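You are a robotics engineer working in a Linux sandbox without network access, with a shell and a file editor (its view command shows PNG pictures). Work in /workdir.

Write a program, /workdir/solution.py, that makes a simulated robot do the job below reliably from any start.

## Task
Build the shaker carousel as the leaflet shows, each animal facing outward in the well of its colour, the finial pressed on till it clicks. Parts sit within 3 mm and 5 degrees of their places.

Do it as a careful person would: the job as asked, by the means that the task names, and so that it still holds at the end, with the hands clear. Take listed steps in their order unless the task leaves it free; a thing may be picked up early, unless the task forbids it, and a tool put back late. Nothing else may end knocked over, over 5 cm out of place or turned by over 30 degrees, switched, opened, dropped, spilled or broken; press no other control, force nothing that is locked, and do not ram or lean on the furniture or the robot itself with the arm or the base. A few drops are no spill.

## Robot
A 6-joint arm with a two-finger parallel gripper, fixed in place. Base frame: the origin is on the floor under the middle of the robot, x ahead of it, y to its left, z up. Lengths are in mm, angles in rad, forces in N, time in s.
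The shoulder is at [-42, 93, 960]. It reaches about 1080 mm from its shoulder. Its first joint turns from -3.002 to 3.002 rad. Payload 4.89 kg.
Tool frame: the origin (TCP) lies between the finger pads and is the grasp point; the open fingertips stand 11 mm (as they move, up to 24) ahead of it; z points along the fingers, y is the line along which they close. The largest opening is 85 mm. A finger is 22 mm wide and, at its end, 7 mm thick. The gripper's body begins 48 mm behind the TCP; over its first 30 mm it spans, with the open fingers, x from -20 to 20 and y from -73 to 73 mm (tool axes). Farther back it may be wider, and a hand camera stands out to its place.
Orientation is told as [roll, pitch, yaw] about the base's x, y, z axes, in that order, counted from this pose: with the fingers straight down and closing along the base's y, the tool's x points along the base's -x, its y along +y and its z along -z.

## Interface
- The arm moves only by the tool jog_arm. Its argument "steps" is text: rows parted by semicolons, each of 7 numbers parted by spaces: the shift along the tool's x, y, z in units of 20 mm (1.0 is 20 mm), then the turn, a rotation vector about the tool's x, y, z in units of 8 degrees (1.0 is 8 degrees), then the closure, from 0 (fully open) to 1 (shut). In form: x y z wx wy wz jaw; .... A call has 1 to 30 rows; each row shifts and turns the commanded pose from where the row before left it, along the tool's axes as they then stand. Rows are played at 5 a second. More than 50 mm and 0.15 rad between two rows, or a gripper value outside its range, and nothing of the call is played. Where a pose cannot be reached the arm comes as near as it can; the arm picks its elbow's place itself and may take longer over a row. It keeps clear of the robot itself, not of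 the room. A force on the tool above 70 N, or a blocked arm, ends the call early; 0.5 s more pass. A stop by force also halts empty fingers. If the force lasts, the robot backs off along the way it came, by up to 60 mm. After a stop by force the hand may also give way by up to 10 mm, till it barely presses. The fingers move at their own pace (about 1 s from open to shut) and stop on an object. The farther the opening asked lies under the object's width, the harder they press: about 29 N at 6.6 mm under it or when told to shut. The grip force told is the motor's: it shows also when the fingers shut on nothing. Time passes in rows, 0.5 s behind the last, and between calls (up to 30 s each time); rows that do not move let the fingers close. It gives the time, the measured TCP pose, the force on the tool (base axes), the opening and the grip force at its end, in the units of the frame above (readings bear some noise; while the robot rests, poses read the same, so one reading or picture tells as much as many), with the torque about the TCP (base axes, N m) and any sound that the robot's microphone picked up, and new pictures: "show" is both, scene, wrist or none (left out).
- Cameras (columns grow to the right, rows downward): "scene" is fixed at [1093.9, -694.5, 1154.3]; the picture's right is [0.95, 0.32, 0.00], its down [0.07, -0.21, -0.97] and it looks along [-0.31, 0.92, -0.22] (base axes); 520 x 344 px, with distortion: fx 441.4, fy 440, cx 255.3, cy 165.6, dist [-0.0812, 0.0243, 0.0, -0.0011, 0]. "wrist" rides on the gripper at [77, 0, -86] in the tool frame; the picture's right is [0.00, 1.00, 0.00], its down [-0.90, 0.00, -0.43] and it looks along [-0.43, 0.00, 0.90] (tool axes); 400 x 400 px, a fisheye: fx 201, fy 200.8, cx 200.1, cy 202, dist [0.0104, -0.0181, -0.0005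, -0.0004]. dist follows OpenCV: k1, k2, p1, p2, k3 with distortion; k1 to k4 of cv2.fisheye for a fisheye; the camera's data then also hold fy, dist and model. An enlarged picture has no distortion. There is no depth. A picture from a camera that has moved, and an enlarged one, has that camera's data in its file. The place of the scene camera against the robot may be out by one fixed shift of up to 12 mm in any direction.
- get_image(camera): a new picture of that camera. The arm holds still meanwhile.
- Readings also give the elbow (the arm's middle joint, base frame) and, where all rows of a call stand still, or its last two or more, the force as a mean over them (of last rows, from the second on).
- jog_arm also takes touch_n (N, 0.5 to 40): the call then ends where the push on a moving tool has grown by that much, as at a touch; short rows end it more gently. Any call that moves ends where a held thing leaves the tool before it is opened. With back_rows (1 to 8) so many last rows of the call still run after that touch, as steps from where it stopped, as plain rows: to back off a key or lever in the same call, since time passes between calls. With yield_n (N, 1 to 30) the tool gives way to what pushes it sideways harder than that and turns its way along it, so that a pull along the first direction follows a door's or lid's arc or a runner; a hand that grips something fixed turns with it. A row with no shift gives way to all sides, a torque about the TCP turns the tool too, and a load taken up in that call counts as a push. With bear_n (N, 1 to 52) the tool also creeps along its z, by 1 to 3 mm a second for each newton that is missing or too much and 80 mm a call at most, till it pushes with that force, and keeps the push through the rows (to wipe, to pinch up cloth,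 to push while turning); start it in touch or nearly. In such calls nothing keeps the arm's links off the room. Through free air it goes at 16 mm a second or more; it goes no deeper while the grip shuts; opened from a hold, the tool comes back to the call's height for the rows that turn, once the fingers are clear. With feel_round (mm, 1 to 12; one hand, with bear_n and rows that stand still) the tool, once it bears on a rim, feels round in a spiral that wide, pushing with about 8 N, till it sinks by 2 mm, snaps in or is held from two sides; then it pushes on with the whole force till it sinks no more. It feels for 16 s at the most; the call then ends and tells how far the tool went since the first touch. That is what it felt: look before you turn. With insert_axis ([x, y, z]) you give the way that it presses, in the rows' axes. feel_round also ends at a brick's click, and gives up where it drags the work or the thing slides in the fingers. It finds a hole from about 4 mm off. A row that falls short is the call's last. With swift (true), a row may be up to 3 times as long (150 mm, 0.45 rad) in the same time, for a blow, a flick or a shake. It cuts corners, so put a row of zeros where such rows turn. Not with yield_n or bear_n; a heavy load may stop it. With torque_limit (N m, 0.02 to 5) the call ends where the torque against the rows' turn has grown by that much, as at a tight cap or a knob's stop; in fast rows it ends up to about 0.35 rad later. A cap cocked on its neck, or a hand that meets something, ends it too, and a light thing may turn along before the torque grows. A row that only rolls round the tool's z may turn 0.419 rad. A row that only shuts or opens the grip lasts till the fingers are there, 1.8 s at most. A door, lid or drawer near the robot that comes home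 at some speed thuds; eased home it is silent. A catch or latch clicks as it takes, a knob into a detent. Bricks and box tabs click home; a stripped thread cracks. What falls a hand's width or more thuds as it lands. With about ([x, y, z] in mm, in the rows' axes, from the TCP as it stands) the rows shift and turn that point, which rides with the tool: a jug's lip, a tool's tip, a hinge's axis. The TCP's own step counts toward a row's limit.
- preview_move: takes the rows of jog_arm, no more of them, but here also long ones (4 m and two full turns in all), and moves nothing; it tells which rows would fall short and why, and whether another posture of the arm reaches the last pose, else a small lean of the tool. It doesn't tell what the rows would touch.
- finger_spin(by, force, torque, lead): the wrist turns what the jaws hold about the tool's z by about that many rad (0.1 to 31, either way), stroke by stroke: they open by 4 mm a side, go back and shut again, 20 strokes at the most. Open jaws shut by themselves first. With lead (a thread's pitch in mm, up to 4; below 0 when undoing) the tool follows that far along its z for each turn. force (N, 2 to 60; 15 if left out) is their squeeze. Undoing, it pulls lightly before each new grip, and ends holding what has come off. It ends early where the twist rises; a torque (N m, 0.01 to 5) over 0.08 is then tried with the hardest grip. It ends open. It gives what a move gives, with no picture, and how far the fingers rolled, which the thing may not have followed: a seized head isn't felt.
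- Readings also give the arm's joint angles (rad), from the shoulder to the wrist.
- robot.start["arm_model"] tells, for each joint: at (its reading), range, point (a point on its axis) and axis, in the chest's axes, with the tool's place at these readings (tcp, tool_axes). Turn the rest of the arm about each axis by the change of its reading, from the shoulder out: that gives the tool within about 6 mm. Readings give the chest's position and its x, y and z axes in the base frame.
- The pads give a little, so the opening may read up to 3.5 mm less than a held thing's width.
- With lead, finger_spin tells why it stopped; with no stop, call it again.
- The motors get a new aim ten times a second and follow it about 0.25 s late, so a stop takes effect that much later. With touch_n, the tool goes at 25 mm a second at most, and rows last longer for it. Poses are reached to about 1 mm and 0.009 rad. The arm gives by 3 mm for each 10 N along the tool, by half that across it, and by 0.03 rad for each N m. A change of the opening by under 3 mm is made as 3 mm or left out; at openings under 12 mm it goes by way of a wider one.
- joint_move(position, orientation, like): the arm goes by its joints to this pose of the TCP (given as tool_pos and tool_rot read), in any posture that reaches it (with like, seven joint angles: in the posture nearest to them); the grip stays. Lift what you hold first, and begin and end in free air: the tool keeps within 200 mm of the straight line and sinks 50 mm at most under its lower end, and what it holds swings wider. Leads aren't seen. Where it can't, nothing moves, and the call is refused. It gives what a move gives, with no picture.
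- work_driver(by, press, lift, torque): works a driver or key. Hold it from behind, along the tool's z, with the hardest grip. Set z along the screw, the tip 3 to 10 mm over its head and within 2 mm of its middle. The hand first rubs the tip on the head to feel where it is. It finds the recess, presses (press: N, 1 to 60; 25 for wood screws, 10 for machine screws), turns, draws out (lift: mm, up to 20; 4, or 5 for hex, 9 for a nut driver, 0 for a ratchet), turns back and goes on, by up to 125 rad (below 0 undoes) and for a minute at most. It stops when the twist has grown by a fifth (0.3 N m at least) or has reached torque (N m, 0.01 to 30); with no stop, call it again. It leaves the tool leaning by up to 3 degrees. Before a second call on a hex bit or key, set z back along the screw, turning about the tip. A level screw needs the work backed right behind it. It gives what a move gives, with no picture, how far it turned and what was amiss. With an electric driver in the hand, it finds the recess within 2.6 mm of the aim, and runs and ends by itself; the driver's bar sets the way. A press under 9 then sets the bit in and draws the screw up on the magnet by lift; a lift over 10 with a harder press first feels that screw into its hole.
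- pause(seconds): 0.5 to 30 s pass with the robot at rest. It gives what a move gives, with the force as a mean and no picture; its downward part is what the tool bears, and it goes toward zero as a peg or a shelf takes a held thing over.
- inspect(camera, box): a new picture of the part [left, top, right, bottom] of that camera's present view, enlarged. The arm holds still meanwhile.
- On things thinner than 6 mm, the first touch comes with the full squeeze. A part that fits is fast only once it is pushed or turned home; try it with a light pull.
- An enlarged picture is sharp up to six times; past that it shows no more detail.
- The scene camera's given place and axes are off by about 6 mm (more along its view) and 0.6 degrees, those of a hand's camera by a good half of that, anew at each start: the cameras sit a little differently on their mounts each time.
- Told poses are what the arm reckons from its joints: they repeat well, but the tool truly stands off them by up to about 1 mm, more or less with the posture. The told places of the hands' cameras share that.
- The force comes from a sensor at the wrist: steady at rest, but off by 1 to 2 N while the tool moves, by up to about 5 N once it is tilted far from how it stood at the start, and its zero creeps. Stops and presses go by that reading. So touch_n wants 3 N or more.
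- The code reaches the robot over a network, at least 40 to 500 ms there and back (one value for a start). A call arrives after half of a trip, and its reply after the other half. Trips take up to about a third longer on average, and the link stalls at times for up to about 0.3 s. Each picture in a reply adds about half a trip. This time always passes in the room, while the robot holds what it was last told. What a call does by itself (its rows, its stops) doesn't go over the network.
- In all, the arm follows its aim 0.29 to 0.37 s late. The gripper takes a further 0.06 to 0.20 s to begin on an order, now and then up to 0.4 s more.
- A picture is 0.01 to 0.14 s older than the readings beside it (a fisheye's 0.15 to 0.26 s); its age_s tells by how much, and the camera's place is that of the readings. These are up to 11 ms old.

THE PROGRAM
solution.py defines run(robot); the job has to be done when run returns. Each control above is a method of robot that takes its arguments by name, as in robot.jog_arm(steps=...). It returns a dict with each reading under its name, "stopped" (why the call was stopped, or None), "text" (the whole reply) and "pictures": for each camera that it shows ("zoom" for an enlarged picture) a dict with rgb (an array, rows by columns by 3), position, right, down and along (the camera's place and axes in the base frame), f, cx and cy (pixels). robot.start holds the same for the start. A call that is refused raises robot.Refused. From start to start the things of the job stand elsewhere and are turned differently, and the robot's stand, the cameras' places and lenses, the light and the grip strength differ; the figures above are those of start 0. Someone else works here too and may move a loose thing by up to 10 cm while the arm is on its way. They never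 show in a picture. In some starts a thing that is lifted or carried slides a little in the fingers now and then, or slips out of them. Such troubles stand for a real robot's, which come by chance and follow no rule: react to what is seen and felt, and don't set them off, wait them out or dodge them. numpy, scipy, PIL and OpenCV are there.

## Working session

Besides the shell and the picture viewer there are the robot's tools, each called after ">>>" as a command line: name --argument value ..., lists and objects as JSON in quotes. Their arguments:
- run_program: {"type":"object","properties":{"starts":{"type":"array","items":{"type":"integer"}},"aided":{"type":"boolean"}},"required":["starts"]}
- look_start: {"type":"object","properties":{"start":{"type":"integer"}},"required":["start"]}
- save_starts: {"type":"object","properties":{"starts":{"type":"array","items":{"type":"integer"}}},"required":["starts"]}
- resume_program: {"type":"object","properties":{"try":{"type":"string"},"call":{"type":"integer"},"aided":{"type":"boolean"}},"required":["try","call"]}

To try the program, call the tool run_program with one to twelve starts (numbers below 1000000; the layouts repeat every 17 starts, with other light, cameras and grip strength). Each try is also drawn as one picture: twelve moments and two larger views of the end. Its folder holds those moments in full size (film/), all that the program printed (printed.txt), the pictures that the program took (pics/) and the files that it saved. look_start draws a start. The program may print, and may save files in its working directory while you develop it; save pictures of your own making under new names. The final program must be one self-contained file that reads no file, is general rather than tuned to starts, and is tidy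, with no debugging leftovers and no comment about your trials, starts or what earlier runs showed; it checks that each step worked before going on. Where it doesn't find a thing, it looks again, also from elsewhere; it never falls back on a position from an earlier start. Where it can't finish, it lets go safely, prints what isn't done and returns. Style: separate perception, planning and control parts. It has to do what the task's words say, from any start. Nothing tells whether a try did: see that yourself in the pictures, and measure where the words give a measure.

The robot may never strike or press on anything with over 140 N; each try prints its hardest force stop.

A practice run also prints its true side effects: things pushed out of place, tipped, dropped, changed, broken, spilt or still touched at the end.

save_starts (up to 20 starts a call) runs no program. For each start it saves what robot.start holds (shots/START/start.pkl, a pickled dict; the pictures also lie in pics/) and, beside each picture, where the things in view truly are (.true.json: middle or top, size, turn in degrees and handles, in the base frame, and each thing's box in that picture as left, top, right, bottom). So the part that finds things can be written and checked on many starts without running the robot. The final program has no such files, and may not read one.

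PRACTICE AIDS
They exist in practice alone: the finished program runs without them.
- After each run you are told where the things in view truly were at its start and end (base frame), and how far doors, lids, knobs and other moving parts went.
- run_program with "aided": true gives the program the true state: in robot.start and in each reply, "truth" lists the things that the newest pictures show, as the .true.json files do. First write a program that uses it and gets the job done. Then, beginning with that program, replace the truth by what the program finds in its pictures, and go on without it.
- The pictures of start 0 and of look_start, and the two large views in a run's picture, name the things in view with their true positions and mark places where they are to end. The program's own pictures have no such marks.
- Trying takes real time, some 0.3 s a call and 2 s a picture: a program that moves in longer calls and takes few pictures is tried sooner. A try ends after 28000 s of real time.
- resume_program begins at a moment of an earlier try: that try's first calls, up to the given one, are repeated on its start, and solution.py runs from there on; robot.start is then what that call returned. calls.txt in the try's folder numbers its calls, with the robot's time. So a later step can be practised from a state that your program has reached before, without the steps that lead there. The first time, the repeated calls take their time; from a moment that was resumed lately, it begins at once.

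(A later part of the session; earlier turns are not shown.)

```bash
cd /workdir; cat dev/p1_geometry.py dev/p2_kit.py dev/p2b_robot.py
```

```text
"""Builds the shaker carousel as its leaflet shows.

Parts of this file: geometry, the kit's shapes, perception, planning, control, and the job itself.
Lengths are in mm, angles in rad. A pose is a 4 x 4 matrix. A part's frame lies in the middle of its
underside, with z along its axis and, for an animal, x the way that it faces.
"""
import re
from collections import Counter
from dataclasses import dataclass, field
from functools import cached_property, lru_cache
from itertools import product

import cv2
import numpy as np
from scipy import ndimage
from scipy.optimize import linear_sum_assignment
from scipy.spatial import cKDTree
from scipy.spatial.transform import Rotation

# ======================================================================================================
# Geometry
# ======================================================================================================

UP = np.array([0.0, 0.0, 1.0])


def norm(v):
    return np.sqrt(np.einsum("...i,...i", v, v))


def unit(v):
    v = np.asarray(v, float)
    return v / (norm(v)[..., None] + 1e-12)


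def wrap(angle):
    return (angle + np.pi) % (2 * np.pi) - np.pi


def heading(angle):
    return np.array([np.cos(angle), np.sin(angle), 0.0])


def azimuth(v):
    return np.arctan2(v[1], v[0])


def turn(vector):
    return Rotation.from_rotvec(vector).as_matrix()


def turn_vector(matrix):
    return Rotation.from_matrix(matrix).as_rotvec()


def frame(position=(0, 0, 0), axes=np.eye(3)):
    pose = np.eye(4)
    pose[:3, :3], pose[:3, 3] = axes, position
    return pose


def standing(position, yaw=0.0):
    return frame(position, turn(yaw * UP))


def shifted(pose, shift):
    return frame(pose[:3, 3] + shift, pose[:3, :3])


def raised(pose, height):
    return shifted(pose, height * UP)


def turned_about(pose, point, vector):
    axes = turn(vector)
    return frame(point + axes @ (pose[:3, 3] - point), axes @ pose[:3, :3])


def inverse(pose):
    return frame(-pose[:3, :3].T @ pose[:3, 3], pose[:3, :3].T)


def apply(pose, points):
    return np.asarray(points, float) @ pose[:3, :3].T + pose[:3, 3]


def yaw_of(pose):
    return np.arctan2(pose[1, 0] - pose[0, 1], pose[0, 0] + pose[1, 1])


def tilt_of(pose):
    return np.arccos(np.clip(pose[2, 2], -1, 1))


def across(axis):
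    """Two unit vectors square to an axis and to each other."""
    first = unit(np.cross(axis, UP if abs(axis[2]) < 0.9 else [0, 1, 0]))
    return first, np.cross(axis, first)


def circle(count):
    angles = np.arange(count) * 2 * np.pi / count
    return np.stack([np.cos(angles), np.sin(angles)], 1)


class Ball:
    """An ellipsoid, pitched about y, then rolled about x and turned about z (degrees)."""

    def __init__(self, x, y, z, rx, ry, rz, pitch=0.0, roll=0.0, yaw=0.0):
        self.centre, self.radii = np.array([x, y, z], float), np.array([rx, ry, rz], float)
        self.axes = Rotation.from_euler("yxz", [pitch, roll, yaw], degrees=True).as_matrix()
        self.circle = circle(int(np.clip(5 * self.radii.mean(), 8, 64)))

    def outline(self, eye):
        eye = (eye - self.centre) @ self.axes / self.radii
        first, second = across(unit(eye))
        size = np.sqrt(max(1 - 1 / (eye @ eye), 0))
        points = eye / (eye @ eye) + size * self.circle @ [first, second]
        tangents = self.circle @ [second, -first]
        return self.centre + points * self.radii @ self.axes.T, tangents * self.radii @ self.axes.T

    def hides(self, points, eye):
        scale = self.axes / (self.radii - 0.1)
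        start, way = (points - self.centre) @ scale, (eye - points) @ scale
        share = np.clip(-(start * way).sum(1) / (way * way).sum(1), 0, 1)
        return norm(start + share[:, None] * way) < 1

    def skin(self, spacing):
        count = int(4 * np.pi * self.radii.mean() ** 2 / spacing ** 2) + 6
        height = (np.arange(count) + 0.5) * 2 / count - 1
        angle, ring = np.arange(count) * 2.399963, np.sqrt(1 - height ** 2)
        sphere = np.stack([ring * np.cos(angle), ring * np.sin(angle), height], 1)
        return self.centre + sphere * self.radii @ self.axes.T


class Cone:
    """A cylinder or a cut cone between two points. Ends that blend into other solids show no rim."""

    def __init__(self, x0, y0, z0, r0, x1, y1, z1, r1, rims=True):
        self.start, end = np.array([x0, y0, z0], float), np.array([x1, y1, z1], float)
        self.length, self.axis = norm(end - self.start), unit(end - self.start)
        self.radius, self.slope = r0, (r1 - r0) / self.length
        self.plane = np.array(across(self.axis))
        self.rims = [Ring(*centre, r, self.axis) for centre, r in ((self.start, r0), (end, r1)) if rims]
        self.stations = np.arange(1, self.length - 0.5, 1.5)[:, None]

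    def outline(self, eye):
        curves = [(np.zeros((0, 3)),) * 2] + [rim.outline(eye) for rim in self.rims]
        side = self.plane @ (eye - self.start)
        cosine = (self.radius + self.slope * (eye - self.start) @ self.axis) / (norm(side) + 1e-9)
        if abs(cosine) < 1:
            for angle in azimuth(side) + np.arccos(cosine) * np.array([-1, 1]):
                out = heading(angle)[:2] @ self.plane
                line = self.axis + self.slope * out
                points = self.start + self.radius * out + self.stations * line
                curves.append((points, np.broadcast_to(line, points.shape)))
        return [np.vstack(column) for column in zip(*curves)]

    def hides(self, points, eye):
        start, way = points - self.start, eye - points
        height, climb = start @ self.axis, way @ self.axis + 1e-9
        ends = np.sort([(0.05 - height) / climb, (self.length - 0.05 - height) / climb], 0)
        enter, leave = np.maximum(ends[0], 0), np.minimum(ends[1], 1)
        side, drift = start @ self.plane.T, way @ self.plane.T
        radius, growth = self.radius - 0.1 + self.slope * height, self.slope * climb
        a = (drift * drift).sum(1) - growth ** 2
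        b = (side * drift).sum(1) - radius * growth
        shares = np.array([enter, leave, np.clip(-b / (a + 1e-12), enter, leave)])
        outside = a * shares ** 2 + 2 * b * shares + (side * side).sum(1) - radius ** 2
        return (enter < leave) & (outside.min(0) < 0)

    def skin(self, spacing):
        end = self.radius + self.slope * self.length
        steps = int(self.length * np.hypot(1, self.slope) / spacing) + 2
        levels = [(h, self.radius + self.slope * h) for h in np.linspace(0, self.length, steps)]
        levels += [(self.length, r) for r in np.arange(end - spacing, 0, -spacing)]
        return np.vstack([self.start + h * self.axis + r * circle(int(6.3 * r / spacing) + 4) @ self.plane
                          for h, r in levels])


class Cup(Cone):
    """An upright ring wall round a floor."""

    def __init__(self, x, y, floor, rim, inner, outer):
        super().__init__(x, y, floor, outer, x, y, rim, outer)
        self.inner = inner
        self.rims += [Ring(x, y, floor, inner), Ring(x, y, rim, inner)]

    def hides(self, points, eye):
        start, way = points - self.start, eye - points
        leaving = start + way * np.maximum((self.length - start[:, 2:]) / way[:, 2:], 0)
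        through_mouth = np.maximum(norm(start[:, :2]), norm(leaving[:, :2])) < self.inner + 0.1
        return super().hides(points, eye) & ~through_mouth


class Ring:
    """A circular edge that hides nothing: the mouth of a hole, the border of a stripe."""

    def __init__(self, x, y, z, radius, axis=UP):
        first, second = across(axis)
        around = circle(int(np.clip(4 * radius, 12, 72)))
        self.points = [x, y, z] + radius * around @ [first, second]
        self.tangents = around @ [second, -first]

    def outline(self, eye):
        return self.points, self.tangents


class Line:
    """A straight edge that hides nothing."""

    def __init__(self, x0, y0, z0, x1, y1, z1):
        self.points = np.linspace([x0, y0, z0], [x1, y1, z1], 14)
        self.tangents = np.broadcast_to(self.points[1] - self.points[0], self.points.shape)

    def outline(self, eye):
        return self.points, self.tangents


class Box:
    """A box along the axes of its frame."""

    def __init__(self, low, high):
        self.low, self.high = np.minimum(low, high), np.maximum(low, high)

    def hides(self, points, eye):
        way = eye - points + 1e-9
        ends = np.sort([(self.low - points) / way, (self.high - points) / way], 0)
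        return np.maximum(ends[0].max(1), 0) < np.minimum(ends[1].min(1), 1)

    def skin(self, spacing):
        """Only the corners, whatever the spacing."""
        return np.stack(np.meshgrid(*zip(self.low, self.high)), -1).reshape(-1, 3)

    def distance(self, points):
        """Distance of points from the box; below zero inside it."""
        beyond = np.maximum(self.low - points, points - self.high)
        return norm(np.maximum(beyond, 0)) + np.minimum(beyond.max(1), 0)


class Shape:
    """A rigid thing made of solids, with further edges drawn on them."""

    def __init__(self, solids, marks=()):
        self.solids, self.marks = list(solids), list(marks)
        self.skin = np.vstack([solid.skin(4.0) for solid in self.solids])
        self.height, self.radius = self.skin[:, 2].max(), norm(self.skin[:, :2]).max()
        self.middle = UP * (self.height + self.skin[:, 2].min()) / 2
        self.reach = norm(self.skin - self.middle).max()

    def hides(self, points, eye):
        return np.any([solid.hides(points, eye) for solid in self.solids], 0)

    def outline(self, eye):
        """The edges seen from a point of the shape's frame, as points and tangents."""
        curves = [piece.outline(eye) for piece in self.solids + self.marks]
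        points, tangents = (np.vstack(column) for column in zip(*curves))
        seen = ~self.hides(points, eye)
        return points[seen], unit(tangents[seen])


# ======================================================================================================
# The kit
# ======================================================================================================

def lathe(*levels, rims=True):
    """A turned body from its radius at several heights."""
    return [Cone(0, 0, z0, r0, 0, 0, z1, r1, rims) for (z0, r0), (z1, r1) in zip(levels, levels[1:])]


def pair(x, y, z, rx, ry, rz, pitch=0.0, roll=0.0):
    """An ellipsoid and its mirror image."""
    return [Ball(x, side * y, z, rx, ry, rz, pitch, side * roll) for side in (1, -1)]


def limbs(x0, y0, z0, r0, x1, y1, z1, r1):
    """A cone and its mirror image."""
    return [Cone(x0, side * y0, z0, r0, x1, side * y1, z1, r1, False) for side in (1, -1)]


def shaker(*solids):
    return Shape(lathe((0, 18.4), (6.8, 18.4)) + list(solids))


def sitting(*solids):
    """The body that cat, dog and fox share."""
    return shaker(
        Ball(0, 0, 21.8, 17.6, 16.8, 16.6), *lathe((25.5, 17.2), (53.3, 9.5), rims=False),
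        Ball(3.1, 0, 63.2, 12.2, 13.4, 12.5), *pair(14.7, 5.9, 67.5, 1.2, 1.4, 1.4),
        *pair(13.6, 7, 26.6, 3.7, 4.3, 15.4), *pair(15.2, 8.9, 11.8, 6.7, 4.8, 4.3),
        *pair(-1.2, 13.4, 18.1, 9.6, 5.1, 11.4, 0, -4), *solids)


def column(radius, height, pin, top):
    stripes = [Ring(0, 0, z, radius) for z in (6.9, 11.4, height - 12.6, height - 8.1)]
    return Shape(lathe((0, radius), (height - 0.5, radius)) + lathe((height - 0.5, pin), (top - 0.7, pin)),
                 stripes + [Ring(0, 0, 0, 4.7)])


def ring_of_wells(radius, *paints):
    """The frames of a tray's wells, anticlockwise: x points outward."""
    angles = np.arange(len(paints)) * 2 * np.pi / len(paints)
    return {paint: standing(radius * heading(angle) + UP * WELL_FLOOR, angle) for paint, angle in zip(paints, angles)}


def tray(radius, hole, wells):
    walls = [Cup(*pose[:2, 3], WELL_FLOOR, WELL_RIM, 19.5, 24.6) for pose in wells.values()]
    return Shape(lathe((0, radius), (WELL_FLOOR, radius)) + lathe((WELL_FLOOR, 16), (27.9, 16)) + walls,
                 [Ring(0, 0, 27.9, hole)])


def canopy():
    stripes = [Line(*(82 * way + 8.1 * UP), *(32 * way + 17.9 * UP))
               for way in map(heading, np.arange(16) * np.pi / 8)]
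    return Shape(lathe((0, 84.2), (7.7, 84.2), (21.4, 14.2), (34.7, 14.2)), stripes + [Ring(0, 0, 34.7, 3.8)])


def finial():
    knob = lathe((11, 11), (14.3, 5), (19.5, 8.3), rims=False) + lathe((22.5, 8.2), (27, 6), rims=False)
    return Shape(lathe((0, 11), (11, 11)) + knob + [Ball(0, 0, 21, 8.7, 8.7, 4.5), Ball(0, 0, 26, 6, 6, 5.3)],
                 [Ring(0, 0, 0, 4.3)])


@dataclass(eq=False, repr=False)
class Part:
    name: str
    shape: Shape
    colour: tuple                       # red, green and blue, as shares of the table's
    grip: tuple = None                  # lowest and highest level for the pads, and the width there
    carrier: "Part" = None              # the part that it rests on
    seat: np.ndarray = None             # its pose on that part
    lead_in: float = 0.0                # how far above its seat it meets the pin or the well's rim
    folds: int = 0                      # its edges look the same so many times in a turn; 0: always
    spots: list = field(default_factory=list)       # places and colours that tell those turns apart
    is_animal: bool = False

    @property
    def is_disc(self):
        return self.shape.radius > 50

    @property
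    def storey(self):
        """The height of its underside in the finished carousel."""
        return self.carrier.storey + self.seat[2, 3] if self.carrier else 0.0


WELL_FLOOR, WELL_RIM = 6.5, 11.5
LARGE_WELLS = ring_of_wells(85.0, "white", "pink", "orange", "blue", "brown", "green", "black")
SMALL_WELLS = ring_of_wells(53.1, "yellow", "purple", "red", "teal")

POINTED_EARS = limbs(1.6, 8.1, 70.7, 5, 1.6, 10.7, 81.1, 0.4)
THIN_TAIL = Cone(-17.7, 9.4, 21.5, 2.3, -15.2, 6.5, 39.7, 2.3, False)
CAT = sitting(Ball(13.6, 0, 60, 4.4, 7.1, 5.3), Ball(18, 0, 61.9, 1.9, 1.8, 2), *POINTED_EARS, THIN_TAIL)
DOG = sitting(Ball(14.6, 0, 60.1, 8.9, 6.6, 5.5), Ball(24.1, 0, 61.8, 1.9, 1.8, 2),
              *pair(1.5, 14.4, 62.5, 6.4, 2.9, 10.2), THIN_TAIL)
FOX = sitting(Ball(15.5, 0, 60.6, 8.7, 3.9, 4, -3), Ball(24.1, 0, 61.8, 1.9, 1.8, 2), *POINTED_EARS,
              Ball(-15.1, 7.9, 29.4, 4.3, 5.7, 19.5), Ball(-14.6, 8, 45.7, 3.5, 4, 6.2))
HEN = shaker(
    Ball(-1.5, 0, 22.5, 17.4, 15.2, 14.4), *pair(-1.7, 13.8, 25.3, 12.9, 3.1, 7.9, 3, -4),
    Ball(9.6, 0, 41.9, 7.2, 7.4, 14.5), Ball(10.2, 0, 55.1, 7.7, 7, 7.3), Ball(18.7, 0, 55.1, 2.9, 1.5, 1.2),
    Ball(17.7, 0, 48.8, 1.4, 1.3, 3.5), Ball(6.4, 0, 62.7, 2.4, 1.3, 3.6), Ball(10.5, 0, 64.3, 2.4, 1.3, 3.6),
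    Ball(14.7, 0, 62.7, 2.4, 1.3, 3.6), *pair(14.5, 5.7, 57, 1.3, 1.2, 1.4),
    Ball(-16.2, 0, 38.4, 3.4, 2.2, 11.1, -10), *pair(-15.6, 5.1, 36.6, 3.7, 2.1, 11.3, -13, -13))
PIG = shaker(
    Ball(-3.2, 0, 27.2, 16.1, 13.3, 12.9), Ball(10.7, 0, 30.7, 8.4, 8.9, 9), Ball(18.9, 0, 29.2, 2.2, 4.7, 3.5),
    *pair(16.3, 3.9, 35.6, 1.3, 1.4, 1.3), *pair(10.5, 6.7, 40.2, 1.8, 2.9, 4, 0, -19),
    *limbs(8, 6.8, 6, 3.1, 8, 6.8, 21, 3.1), *limbs(-11.5, 6.6, 6, 3.1, -11.5, 6.6, 21, 3.1),
    Ball(-20.3, 0, 31.3, 2.4, 0.8, 2.7))
RABBIT = shaker(
    Ball(-2.7, 0, 20.7, 14.9, 13.2, 14.3), Ball(4.4, 0, 25.2, 7.9, 10, 11.1), Ball(9.4, 0, 39.2, 10, 8.6, 8),
    Ball(18.6, 0, 40.5, 1.2, 1.2, 1.2), *pair(4, 4.4, 57.9, 2.1, 3, 14, -14, -7),
    *pair(-4, 11.3, 17, 10.6, 4.6, 9), *pair(10.6, 6.5, 10.8, 6.3, 3.6, 3.4), Ball(-17.5, 0, 17.5, 4.2, 4.3, 4.3))
BEAR = shaker(
    Ball(-1.6, 0, 27.9, 13.1, 14.6, 19.8), Cone(-1.3, 0, 6, 10.8, -1.1, 0, 13.5, 11, False),
    *lathe((42.8, 10.5), (46, 10.7), rims=False), Ball(0.7, 0, 56.8, 11.4, 12.8, 12.1),
    Ball(11.6, 0, 53.7, 5.1, 5.4, 4.4), Ball(16.2, 0, 55.3, 2, 1.9, 1.9), *pair(11.4, 4.8, 61, 1.4, 1.3, 1.3),
    *pair(0, 9.6, 67.4, 2.2, 4.1, 4.3), *pair(5, 13.6, 34.4, 3.9, 3.7, 10.4, -28),
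    *pair(8.7, 9.6, 13, 8.5, 5.2, 5.2), Ball(9.8, 0, 28, 3.4, 8.8, 11.9))
OWL = shaker(
    *lathe((6.8, 12.4), (19.2, 16), (49, 15.3), rims=False), Ball(0, 0, 49.5, 15.2, 15.1, 17),
    *pair(2.4, 9.8, 64.6, 2.2, 2.2, 5.9, 0, -25), *pair(13.3, 6.5, 51.3, 2.4, 6.7, 6.8),
    *pair(15.2, 6.4, 51.2, 1.6, 3.6, 3.6), Ball(16.3, 0, 44.8, 1.8, 1.5, 3.7),
    *pair(-2.6, 15.1, 30.8, 9.3, 3, 15.7), *pair(13.1, 4.8, 9, 3.7, 3.2, 2.5))

WOOD = (1.34, 0.97, 0.61)
PAINTS = {
    "white": (1.16, 0.98, 0.86), "pink": (1.27, 0.78, 0.76), "orange": (0.94, 0.51, 0.30),
    "blue": (0.44, 0.51, 0.66), "brown": (0.57, 0.40, 0.32), "green": (0.53, 0.61, 0.38),
    "black": (0.29, 0.27, 0.27), "yellow": (1.09, 0.82, 0.37), "purple": (0.63, 0.43, 0.58),
    "red": (0.74, 0.32, 0.28), "teal": (0.41, 0.57, 0.53)}


def level(height):
    return frame(UP * height)


def animal(name, shape, grip, carrier):
    paint = name.split()[0]
    return Part(name, shape, PAINTS[paint], grip, carrier, {**LARGE_WELLS, **SMALL_WELLS}[paint],
                lead_in=WELL_RIM - WELL_FLOOR, folds=1, is_animal=True)


def well_spots(wells):
    return [(pose[:3, 3], PAINTS[paint]) for paint, pose in wells.items()]


FOOT = Part("foot", Shape(lathe((0, 95), (14.7, 95), (20, 90.1)) + lathe((20, 3.9), (75.5, 3.9))),
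            (0.74, 0.44, 0.30))
BEARING = Part("bearing", Shape(lathe((0, 21), (9.6, 21)), [Ring(0, 0, 9.6, 4.5)]), (1.23, 0.86, 0.32),
               (2.5, 10, 42), FOOT, level(20), 56)
LARGE_TRAY = Part("large tray", tray(113, 4.2, LARGE_WELLS), WOOD,
                  (13, 28, 32), BEARING, level(10), 46, 7, well_spots(LARGE_WELLS))
THICK_COLUMN = Part("thick column", column(14.9, 66, 4.8, 112), (0.81, 0.38, 0.32),
                    (46, 66, 30), LARGE_TRAY, level(28), 18)
SMALL_TRAY = Part("small tray", tray(79.8, 4.9, SMALL_WELLS), WOOD,
                  (13, 28, 32), THICK_COLUMN, level(66), 46, 4, well_spots(SMALL_WELLS))
THIN_COLUMN = Part("thin column", column(12.4, 64, 3.8, 109), (0.45, 0.50, 0.59),
                   (43, 64, 25), SMALL_TRAY, level(28), 18)
CANOPY = Part("canopy", canopy(), (1.10, 0.70, 0.60), (23, 35, 28.4), THIN_COLUMN, level(64), 45, 16,
              [(60 * heading((index + 0.5) * np.pi / 8) + 12.4 * UP, PAINTS[("red", "white")[index % 2]])
               for index in range(16)])
FINIAL = Part("finial", finial(), (0.79, 0.58, 0.27), (4, 13, 22), CANOPY, level(35), 10)

# In this order the shakers keep their tray nearly balanced.
LOWER_SHAKERS = [
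    animal("white hen", HEN, (12, 34, 33.5), LARGE_TRAY),
    animal("blue rabbit", RABBIT, (10, 30, 31.5), LARGE_TRAY),
    animal("green owl", OWL, (16, 45, 36), LARGE_TRAY),
    animal("pink pig", PIG, (16, 38, 26.6), LARGE_TRAY),
    animal("brown bear", BEAR, (18, 44, 34.5), LARGE_TRAY),
    animal("black cat", CAT, (14, 32, 37), LARGE_TRAY),
    animal("orange fox", FOX, (14, 32, 37), LARGE_TRAY)]
UPPER_SHAKERS = [
    animal("yellow hen", HEN, (12, 34, 33.5), SMALL_TRAY),
    animal("red dog", DOG, (14, 32, 37), SMALL_TRAY),
    animal("purple owl", OWL, (16, 45, 36), SMALL_TRAY),
    animal("teal bear", BEAR, (18, 44, 34.5), SMALL_TRAY)]
STEPS = [BEARING, LARGE_TRAY, *LOWER_SHAKERS, THICK_COLUMN, SMALL_TRAY, *UPPER_SHAKERS, THIN_COLUMN, CANOPY, FINIAL]
PARTS = [FOOT] + STEPS


# ======================================================================================================
# The robot's body
# ======================================================================================================

FULL_OPENING = 85.2
PAD_WIDTH, PAD_LENGTH = 22.0, 37.5
FINGERS_DOWN = np.diag([-1.0, 1.0, -1.0])


def tool_axes(yaw, lean=0.0):
    """Fingers down, then leant towards the heading yaw; the camera is on the side away from it."""
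    return turn(yaw * UP) @ turn([0, -lean, 0]) @ FINGERS_DOWN


def fingertip(opening):
    """How far the fingertips stand ahead of the TCP."""
    return np.sqrt(57.5 ** 2 - (opening / 2 - 5.7) ** 2) - 33


@lru_cache(None)
def hand(opening):
    """The gripper without its camera, in the tool frame."""
    gap, tip = opening / 2, fingertip(opening)
    boxes = [Box([-20, -42, -100], [20, 42, -47]), Box([-38, -38, -200], [38, 38, -95]),
             Box([-56, -20, -120], [-30, 20, -80])]
    for side in (1, -1):
        boxes += [Box([-11, side * gap, tip], [11, side * (gap + 7.5), tip - 7]),
                  Box([-11, side * gap, tip - 7], [11, side * (gap + 14), tip - PAD_LENGTH]),
                  Box([-19, side * gap, tip - PAD_LENGTH], [19, side * (gap + 15), tip - 58]),
                  Box([-15, side * (gap + 15), tip - 43], [15, side * (gap + 34), tip - 58]),
                  Box([-20, side * gap * 0.75, tip - 58], [20, side * (63 + opening / 8), -82])]
    return Shape(boxes)


CAMERA = Shape([Box([35, -15, -125], [96, 15, -79])])


class Linkage:
    """The arm's joints, elbow up. A posture is (swing, wrist pitch, wrist bend, roll)."""

    UPPER_ARM, FOREARM, SIDESTEP, WRIST, TOOL = 425.0, 392.0, 134.0, 100.0, 242.0
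    THICKNESS = 50.0

    def __init__(self, start):
        self.shoulder = np.array(start["chest position"]) + start["arm_model"]["point"][0]

    def bearing(self, point):
        return azimuth(point - self.shoulder)

    def radius(self, point):
        return norm((point - self.shoulder)[..., :2])

    def point(self, bearing, radius, height):
        return np.append((self.shoulder + radius * heading(bearing))[:2], height)

    def solve(self, pose):
        """The posture, whether it is within the arm's limits, and the places of the joints."""
        x, _, z = pose[:3, :3].T
        wrist = pose[:3, 3] - self.TOOL * z - self.shoulder
        swing = azimuth(wrist) - np.arcsin(min(self.SIDESTEP / norm(wrist[:2]), 1))
        ahead, side = heading(swing), heading(swing + np.pi / 2)
        link = unit(np.cross(z, side))
        knuckle = wrist - self.WRIST * link
        span = np.hypot(knuckle @ ahead, knuckle[2])
        rise = np.arctan2(knuckle[2], knuckle @ ahead) + np.arccos(np.clip(
            (span ** 2 + self.UPPER_ARM ** 2 - self.FOREARM ** 2) / (2 * span * self.UPPER_ARM), -1, 1))
        elbow = self.UPPER_ARM * (np.cos(rise) * ahead + np.sin(rise) * UP)
        pitch, bend = np.arctan2(link[2], link @ ahead), np.arccos(side @ z)
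        roll = np.arctan2(np.cross(x, link) @ z, -link @ x)
        possible = (300 < span < 808 and -1.3 < pitch < 1.85 and 0.35 < bend < np.pi - 0.35
                    and abs(roll) < 3.01 and abs(swing) < 2.9)
        joints = self.shoulder + [elbow, knuckle - self.SIDESTEP * side, knuckle, wrist]
        return np.array([swing, pitch, bend, roll]), possible, joints

    def reaches(self, pose):
        return self.solve(pose)[1]

    @staticmethod
    def axes(posture):
        swing, pitch, bend, roll = posture
        side = heading(swing + np.pi / 2)
        link = np.cos(pitch) * heading(swing) + np.sin(pitch) * UP
        z = np.cos(bend) * side + np.sin(bend) * np.cross(side, link)
        x = -np.cos(roll) * link - np.sin(roll) * np.cross(z, link)
        return np.column_stack([x, np.cross(z, x), z])

    def sweep(self, first, last):
        """Poses from one to the other, swinging about the arm's stand, the wrist within its range."""
        postures = [self.solve(pose)[0] for pose in (first, last)]
        places = [np.array([self.bearing(p), self.radius(p), p[2]]) for p in (first[:3, 3], last[:3, 3])]
        count = int(max(norm(last[:3, 3] - first[:3, 3]) / 15, np.abs(postures[1] - postures[0]).max() / 0.1)) + 2
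        return [frame(self.point(*place), self.axes(posture))
                for place, posture in zip(np.linspace(*places, count), np.linspace(*postures, count))]
```

```bash
cd /workdir; cat dev/p3_perception.py dev/p3b_survey.py
```

```text
# ======================================================================================================
# Perception: fitting shapes to pictures
# ======================================================================================================

def camera_pose(picture):
    axes = np.column_stack([picture["right"], picture["down"], picture["along"]])
    return frame(picture["position"], Rotation.from_matrix(axes).as_matrix())


def hidden(points, eye, screens):
    """Which points lie behind one of the screens, each a shape with its pose."""
    result = np.zeros(len(points), bool)
    rays = unit(points - eye)
    for shape, pose in screens:
        middle = apply(pose, shape.middle) - eye
        near = ~result & (norm(np.cross(rays, middle)) < shape.reach)
        if near.any():
            local = inverse(pose)
            result[near] = shape.hides(apply(local, points[near]), apply(local, eye))
    return result


class Mount:
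    """The pose of the hand's camera in the tool frame: as told, and as calibrated."""

    def __init__(self, told):
        self.told = self.pose = told


class View:
    """An undistorted picture from the hand's camera."""

    DIRECTIONS = 8

    def __init__(self, picture, tool, mount, opening):
        self.rgb, self.tool, self.mount, self.opening = picture["rgb"], tool, mount, opening
        self.focal, self.centre = picture["f"], np.array([picture["cx"], picture["cy"]])
        self.size = np.array(self.rgb.shape[1::-1])
        self.image = cv2.GaussianBlur(np.sqrt(self.rgb.astype(np.float32) / 255), (0, 0), 0.8)

    @property
    def pose(self):
        return self.tool @ self.mount.pose

    @property
    def eye(self):
        return self.pose[:3, 3]

    def project(self, points):
        seen = apply(inverse(self.pose), points)
        return seen[..., :2] / np.maximum(seen[..., 2:], 1) * self.focal + self.centre

    def ray(self, pixels):
        plane = (pixels - self.centre) / self.focal
        return np.concatenate([plane, np.ones_like(plane[..., :1])], -1) @ self.pose[:3, :3].T

    def at_height(self, pixels, height):
        rays = self.ray(pixels)
        return self.eye + rays * (height - self.eye[2]) / rays[..., 2:]

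    def scale(self, point):
        """Pixels for each mm at a point."""
        return self.focal / max((point - self.eye) @ self.pose[:3, 2], 20)

    def shows(self, points, screens=()):
        pixels = self.project(points)
        inside = ((pixels > 3) & (pixels < self.size - 4)).all(1)
        return inside & ~hidden(points, self.eye, [(hand(self.opening), self.tool), *screens])

    def colours(self, points):
        x, y = np.clip(np.round(self.project(points)).astype(int), 0, self.size - 1).T
        return self.rgb[y, x].astype(float)

    def outline(self, shape, pose, screens=()):
        """The edges of a shape that this picture shows: points, their pixels and the normals there."""
        points, tangents = shape.outline(apply(inverse(pose), self.eye))
        points, tangents = apply(pose, points), tangents @ pose[:3, :3].T
        seen = self.shows(points, screens)
        pixels = self.project(points[seen])
        along = unit(self.project(points[seen] + 0.1 * tangents[seen]) - pixels)
        return points[seen], pixels, along[:, ::-1] * [1, -1]

    @cached_property
    def edge_maps(self):
        """At half size, for each direction: how clearly an edge runs square to it."""
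        small = self.image[::2, ::2]
        dx, dy = cv2.Sobel(small, -1, 1, 0) / 8, cv2.Sobel(small, -1, 0, 1) / 8
        maps = np.array([norm(dx * c + dy * s) for c, s in circle(2 * self.DIRECTIONS)[:self.DIRECTIONS]], np.float32)
        maps = (maps - np.roll(maps, self.DIRECTIONS // 2, 0)) / (maps.max(0) + 0.025)
        return np.array([cv2.GaussianBlur(edges, (0, 0), 0.9) for edges in maps])

    def slide(self, pixels, normals, reach):
        """The shift of an outline, of up to reach pixels, that lays it best on edges, and how well."""
        half = int(min(reach / 2, 70)) + 1
        maps = np.pad(self.edge_maps, ((0, 0), (half, half), (half, half)))
        directions = np.round(azimuth(normals.T) / np.pi * self.DIRECTIONS).astype(int) % self.DIRECTIONS
        votes = np.zeros((2 * half + 1, 2 * half + 1), np.float32)
        for (x, y), direction in zip(np.round(pixels / 2).astype(int), directions):
            votes += maps[direction, y:y + len(votes), x:x + len(votes)]
        y, x = np.unravel_index(votes.argmax(), votes.shape)
        return 2 * np.array([x - half, y - half]), votes.max() / (len(pixels) + 30)

    def sample(self, pixels):
        return cv2.remap(self.image, pixels.astype(np.float32), None, cv2.INTER_LINEAR, borderMode=cv2.BORDER_REPLICATE)

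    def support(self, pixels, normals):
        """How well an outline lies on edges that run its way: about 0.5 for a good fit."""
        crosswise, lengthwise = (norm(self.sample((pixels + way)[None]) - self.sample((pixels - way)[None]))
                                 for way in (normals, normals[:, ::-1] * [1, -1]))
        return float(np.sum((crosswise - lengthwise) / (np.hypot(crosswise, lengthwise) + 0.03)) / (len(pixels) + 10))

    def match(self, pixels, normals, reach):
        """For each point, how far along its normal the nearest clear edge lies, and how clear it is."""
        steps = np.arange(-reach - 1, reach + 1.01, 0.5)
        line = pixels[:, None] + steps[:, None] * normals[:, None]
        along = normals[:, None, ::-1] * [1, -1]
        profile = sum(self.sample(line + side * along) for side in (-1.5, 0, 1.5)) / 3
        slope = norm(profile[:, 2:] - profile[:, :-2])
        before, here, after, steps = slope[:, :-2], slope[:, 1:-1], slope[:, 2:], steps[2:-2]
        merit = np.minimum(here, 0.08) * (here >= before) * (here > after) * np.exp(-0.85 * (steps / reach) ** 2)
        best = np.arange(len(pixels)), merit.argmax(1)
        bend = before[best] - 2 * here[best] + after[best] - 1e-9
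        offsets = steps[best[1]] + 0.25 * np.clip((before[best] - after[best]) / bend, -2, 2)
        return offsets, np.clip((here[best] - 0.008) / 0.03, 0, 1) * (merit[best] > 0)


@dataclass
class Edges:
    """An outline matched to a picture. Gaps are in mm; moving a point along its pull closes its gap."""
    points: np.ndarray
    pulls: np.ndarray
    normals: np.ndarray
    gaps: np.ndarray
    weights: np.ndarray
    grain: float

    @classmethod
    def find(cls, view, shape, pose, screens, reach, offset):
        """Offset, in mm along the picture's axes, is where the outline is expected; reach is how far off it."""
        points, pixels, normals = view.outline(shape, pose, screens)
        if len(points) < 12:
            return None
        scale = view.scale(apply(pose, shape.middle))
        gaps, weights = view.match(pixels + offset * scale, normals, max(2.0, reach * scale))
        pulls = np.column_stack([((view.project(points + 0.1 * axis) - pixels) * normals).sum(1)
                                 for axis in np.eye(3)]) / 0.1 / scale
        return cls(points, pulls, normals, gaps / scale + normals @ offset, weights, max(0.25, 0.7 / scale))

    def motion(self, pivot):
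        """How the gaps close with a shift of the points and a turn about the pivot."""
        return np.hstack([self.pulls, np.cross(self.points - pivot, self.pulls)])


def solve_gaps(matches, motions, strayed, slack, reach, play):
    """Robust least squares. Each picture may also be off by about play mm, as the arm's readings are."""
    count = len(slack)
    stiffness = 1 / np.concatenate([slack, np.full(2 * len(matches), play)]) ** 2
    strayed = np.append(strayed, np.zeros(2 * len(matches)))
    step = np.zeros(len(stiffness))
    for tolerance in (3 * reach, reach / 2, reach / 3, reach / 3):
        normal, pull = np.diag(stiffness), -stiffness * strayed
        for index, (edges, motion) in enumerate(zip(matches, motions)):
            rows = np.hstack([motion, np.kron(np.eye(len(matches))[index], edges.normals)])
            misses = (edges.gaps - rows @ step) / max(tolerance, edges.grain)
            weights = edges.weights / (1 + misses ** 2) ** 2 / edges.grain ** 2 * 150 / (len(rows) + 150)
            normal, pull = normal + rows.T @ (rows * weights[:, None]), pull + rows.T @ (edges.gaps * weights)
        step = np.linalg.solve(normal, pull)
    return step[:count], step[count:].reshape(-1, 2)


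@dataclass
class Fit:
    pose: np.ndarray
    support: float                      # how well the outline lies on edges, in the worst picture


def best_of(fits):
    return max(fits, key=lambda fit: fit.support)


STANDS = np.array([20, 20, 0.3, 1e-4, 1e-4, 0.5])
IN_HAND = np.array([3, 3, 1, 0.1, 0.1, 0.15])
ON_CAROUSEL = np.array([10, 10, 0.5, 0.004, 0.004, 0.3])


def refine(shape, pose, views, screens=(), slack=STANDS, reaches=(2.0, 1.5, 1.0, 0.8, 0.6, 0.6)):
    """Moves a shape till its outline lies on the pictures' edges. Slack: how freely, in mm and rad."""
    strayed, offsets = np.zeros(6), np.zeros((len(views), 2))
    for reach in reaches:
        matches = [Edges.find(view, shape, pose, screens, reach, offset) for view, offset in zip(views, offsets)]
        if any(edges is None for edges in matches):
            return Fit(pose, 0.0)
        motions = [edges.motion(pose[:3, 3]) for edges in matches]
        step, offsets = solve_gaps(matches, motions, strayed, slack, reach, 0.3 if len(views) > 1 else 0.01)
        pose = shifted(turned_about(pose, pose[:3, 3], step[3:]), step[:3])
        strayed += step
    supports = []
    for view, offset in zip(views, offsets):
        _, pixels, normals = view.outline(shape, pose, screens)
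        supports.append(view.support(pixels + offset * view.scale(pose[:3, 3]), normals) if len(pixels) else 0.0)
    return Fit(pose, min(supports))


def search(shape, guesses, view, screens=(), reach=12.0, slack=STANDS, tries=4):
    """The best fit in one picture from several guesses, each of which may lie up to reach mm aside."""
    ranked = []
    for pose in guesses:
        _, pixels, normals = view.outline(shape, pose, screens)
        middle = apply(pose, shape.middle)
        shift, score = view.slide(pixels, normals, reach * view.scale(middle))
        ranked.append((score, shifted(pose, view.at_height(view.project(middle) + shift, middle[2]) - middle)))
    ranked.sort(key=lambda entry: -entry[0])
    return best_of(refine(shape, pose, [view], screens, slack) for _, pose in ranked[:tries])


def track(shape, likely, others, view, screens, slack):
    """The fit of a thing that probably has one of the likely poses, but may be off them or near one of the others."""
    near = best_of(refine(shape, pose, [view], screens, slack, (1.0, 1.0, 0.8, 0.6, 0.6)) for pose in likely)
    loose = [refine(shape, pose, [view], screens, slack, (4, 3, 2, 1.5, 1, 0.8, 0.6, 0.6)) for pose in likely]
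    far = best_of([*loose, search(shape, [*likely, *others], view, screens, 5, slack, 2 + len(others) // 8)])
    return far if far.support > near.support + 0.02 else near


def spun(pose, *angles):
    return [pose @ standing((0, 0, 0), angle) for angle in angles]


def adjust_mount(mount, views, foot):
    """Fits the camera's mount and the foot's place together. Returns the foot's pose."""
    slack = np.array([30, 30, 3, 4, 4, 4, 0.008, 0.008, 0.008])
    strayed = np.zeros(9)
    for reach in (None, None, 2.5, 2.0, 1.5, 1.0, 1.0, 0.8):
        if reach is None:
            scales = [view.scale(foot[:3, 3]) for view in views]
            offsets = [view.slide(*view.outline(FOOT.shape, foot)[1:], 25 * scale)[0] / scale
                       for view, scale in zip(views, scales)]
        matches = [Edges.find(view, FOOT.shape, foot, (), reach or 2.5, offset) for view, offset in zip(views, offsets)]
        motions = [np.hstack([edges.pulls, -edges.motion(view.eye) @ np.kron(np.eye(2), view.pose[:3, :3])])
                   for view, edges in zip(views, matches)]
        step, offsets = solve_gaps(matches, motions, strayed, slack, reach or 6.0, 0.3)
        foot, mount.pose = shifted(foot, step[:3]), mount.pose @ frame(step[3:6], turn(step[6:]))
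        strayed += step
    return foot


def calibrate(mount, views, foot):
    """Corrects the camera's mount from views of the foot from all round. Returns the foot's fit."""
    results = []
    for depth in (0, -5, 5):
        mount.pose = mount.told @ level(depth)
        results.append((refine(FOOT.shape, adjust_mount(mount, views, foot), views, reaches=(0.8, 0.8)), mount.pose))
    fit, mount.pose = max(results, key=lambda result: result[0].support)
    return fit


# ======================================================================================================
# Perception: a chart of the table
# ======================================================================================================

def hue(rgb):
    """Blue against red, and green against both, on a log scale: the same in light and shade."""
    red, green, blue = np.moveaxis(np.log(np.asarray(rgb, np.float32) + 4), -1, 0)
    return np.stack([blue - red, green - (red + blue) / 2], -1)


def commonest_hue(view, centre, radius):
    """The hue that most of a round patch of the table has."""
    patch = centre + np.vstack([r * circle(int(r)) for r in np.arange(20, radius, 8)]) @ np.eye(3)[:2]
    hues = hue(view.colours(patch[view.shows(patch)]))
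    scaled = hues / Sight.HUE_RANGE
    best = scaled[cKDTree(scaled).query_ball_point(scaled, 0.4, return_length=True).argmax()]
    return np.median(hues[norm(scaled - best) < 1], 0)


class Sight:
    """A wide view with its pixels sorted: bare table, something else, or hidden by a known thing."""

    HUE_RANGE = np.array([0.11, 0.045])

    def __init__(self, view, table_hue, height, screens):
        self.view = view
        rgb = cv2.GaussianBlur(view.rgb.astype(np.float32), (0, 0), 1.0)
        grey = rgb.mean(2)
        even = np.hypot(*np.gradient(np.log(grey + 4))) < 0.035
        alike = even & (norm((hue(rgb) - table_hue) / self.HUE_RANGE) < 1)
        bare = alike & (grey > 0.45 * np.median(grey[alike] if alike.any() else grey))
        for _ in range(2):
            share = cv2.GaussianBlur(bare.astype(np.float32), (0, 0), 20) + 1e-3
            self.light = (cv2.GaussianBlur(rgb * bare[..., None], (0, 0), 20) + 1e-3 * rgb[bare].mean(0)
                          if bare.any() else rgb + 1) / share[..., None]
            bare = alike & (grey > 0.66 * self.light.mean(2))
        labels, _ = ndimage.label(ndimage.binary_opening(bare, np.ones((2, 2))))
        bare = (labels > 0) & (np.bincount(labels.ravel())[labels] > 120)
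        coarse = np.stack(np.meshgrid(*(np.arange(1.5, size, 4) for size in view.size)), -1)
        blind = hidden(view.at_height(coarse, height).reshape(-1, 3), view.eye,
                       [(hand(view.opening), view.tool), *screens]).reshape(coarse.shape[:2])
        blind = np.kron(ndimage.binary_dilation(blind, iterations=2), np.ones((4, 4), bool))
        self.labels = np.dstack([bare & ~blind, ~bare & ~blind]).astype(np.uint8)
        self.tints = rgb / self.light

    def at(self, points):
        """Whether bare table is seen at these points, whether something else is, and its colour."""
        pixels = np.round(self.view.project(points)).astype(int)
        inside = ((pixels >= 0) & (pixels < self.view.size)).all(-1)
        x, y = np.moveaxis(np.clip(pixels, 0, self.view.size - 1), -1, 0)
        return self.labels[y, x, 0] * inside, self.labels[y, x, 1] * inside, self.tints[y, x]


@dataclass
class Blob:
    position: np.ndarray
    radius: float
    height: float
    colour: np.ndarray


class Chart:
    """What several sights show of the table's top: its extent, and where something stands on it."""

    CELL = 2.0

    def __init__(self, sights, height):
        self.sights, self.height = sights, height
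        eyes = np.array([sight.view.eye[:2] for sight in sights])
        low, high = eyes.min(0) - 480, eyes.max(0) + 480
        x, y = np.meshgrid(*(np.arange(a, b, self.CELL) for a, b in zip(low, high)))
        self.places = np.dstack([x, y, np.full_like(x, height)])
        bare, other = self.count(self.places)
        labels, _ = ndimage.label(ndimage.binary_opening(bare > 0, iterations=3))
        top = np.argwhere(labels == np.bincount(labels.ravel())[1:].argmax() + 1)[:, ::-1].astype(np.int32)
        self.table = cv2.fillConvexPoly(np.zeros(x.shape, np.uint8), cv2.convexHull(top), 1) > 0
        self.taken = ndimage.binary_opening(self.table & (bare == 0) & (other > 0), iterations=2)
        self.bare = self.table & (bare > 0)

    def count(self, points):
        """In how many sights these points lie before bare table, and in how many before something else."""
        return np.sum([sight.at(points)[:2] for sight in self.sights], 0)

    def within(self, centre, radius):
        return norm(self.places[..., :2] - centre[:2]) < radius

    def tops(self, places, limit):
        """How high something can be at these places, given where the table shows behind it."""
        levels = np.arange(4, limit, 4)
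        filled = self.count(places[:, None] + levels[:, None] * UP)[0] == 0
        return 2 + 4 * np.cumprod(filled, 1).sum(1)

    def peaks(self, mask, smallest):
        """Places and radii of circles that fill the mask, the largest first."""
        depth = ndimage.distance_transform_edt(mask) * self.CELL
        smooth, found = ndimage.gaussian_filter(depth, 1.5), []
        while depth.max() > smallest:
            cell = np.unravel_index(smooth.argmax(), smooth.shape)
            if depth[cell] > smallest:
                found.append((self.places[cell], depth[cell]))
            spent = self.within(self.places[cell], depth[cell] + 14)
            depth[spent] = smooth[spent] = 0
        return found

    def blob(self, position, radius):
        height = self.tops(position[None], 130)[0]
        ring = 0.4 * min(radius, 20) * circle(8) @ np.eye(3)[:2]
        points = position + np.vstack([ring + UP * share * min(height, 70) for share in (0.25, 0.45, 0.65)])
        colours = np.vstack([tints[other > 0] for _, other, tints in (sight.at(points) for sight in self.sights)])
        return Blob(position, radius, height, np.median(colours, 0) if len(colours) else np.ones(3))
```

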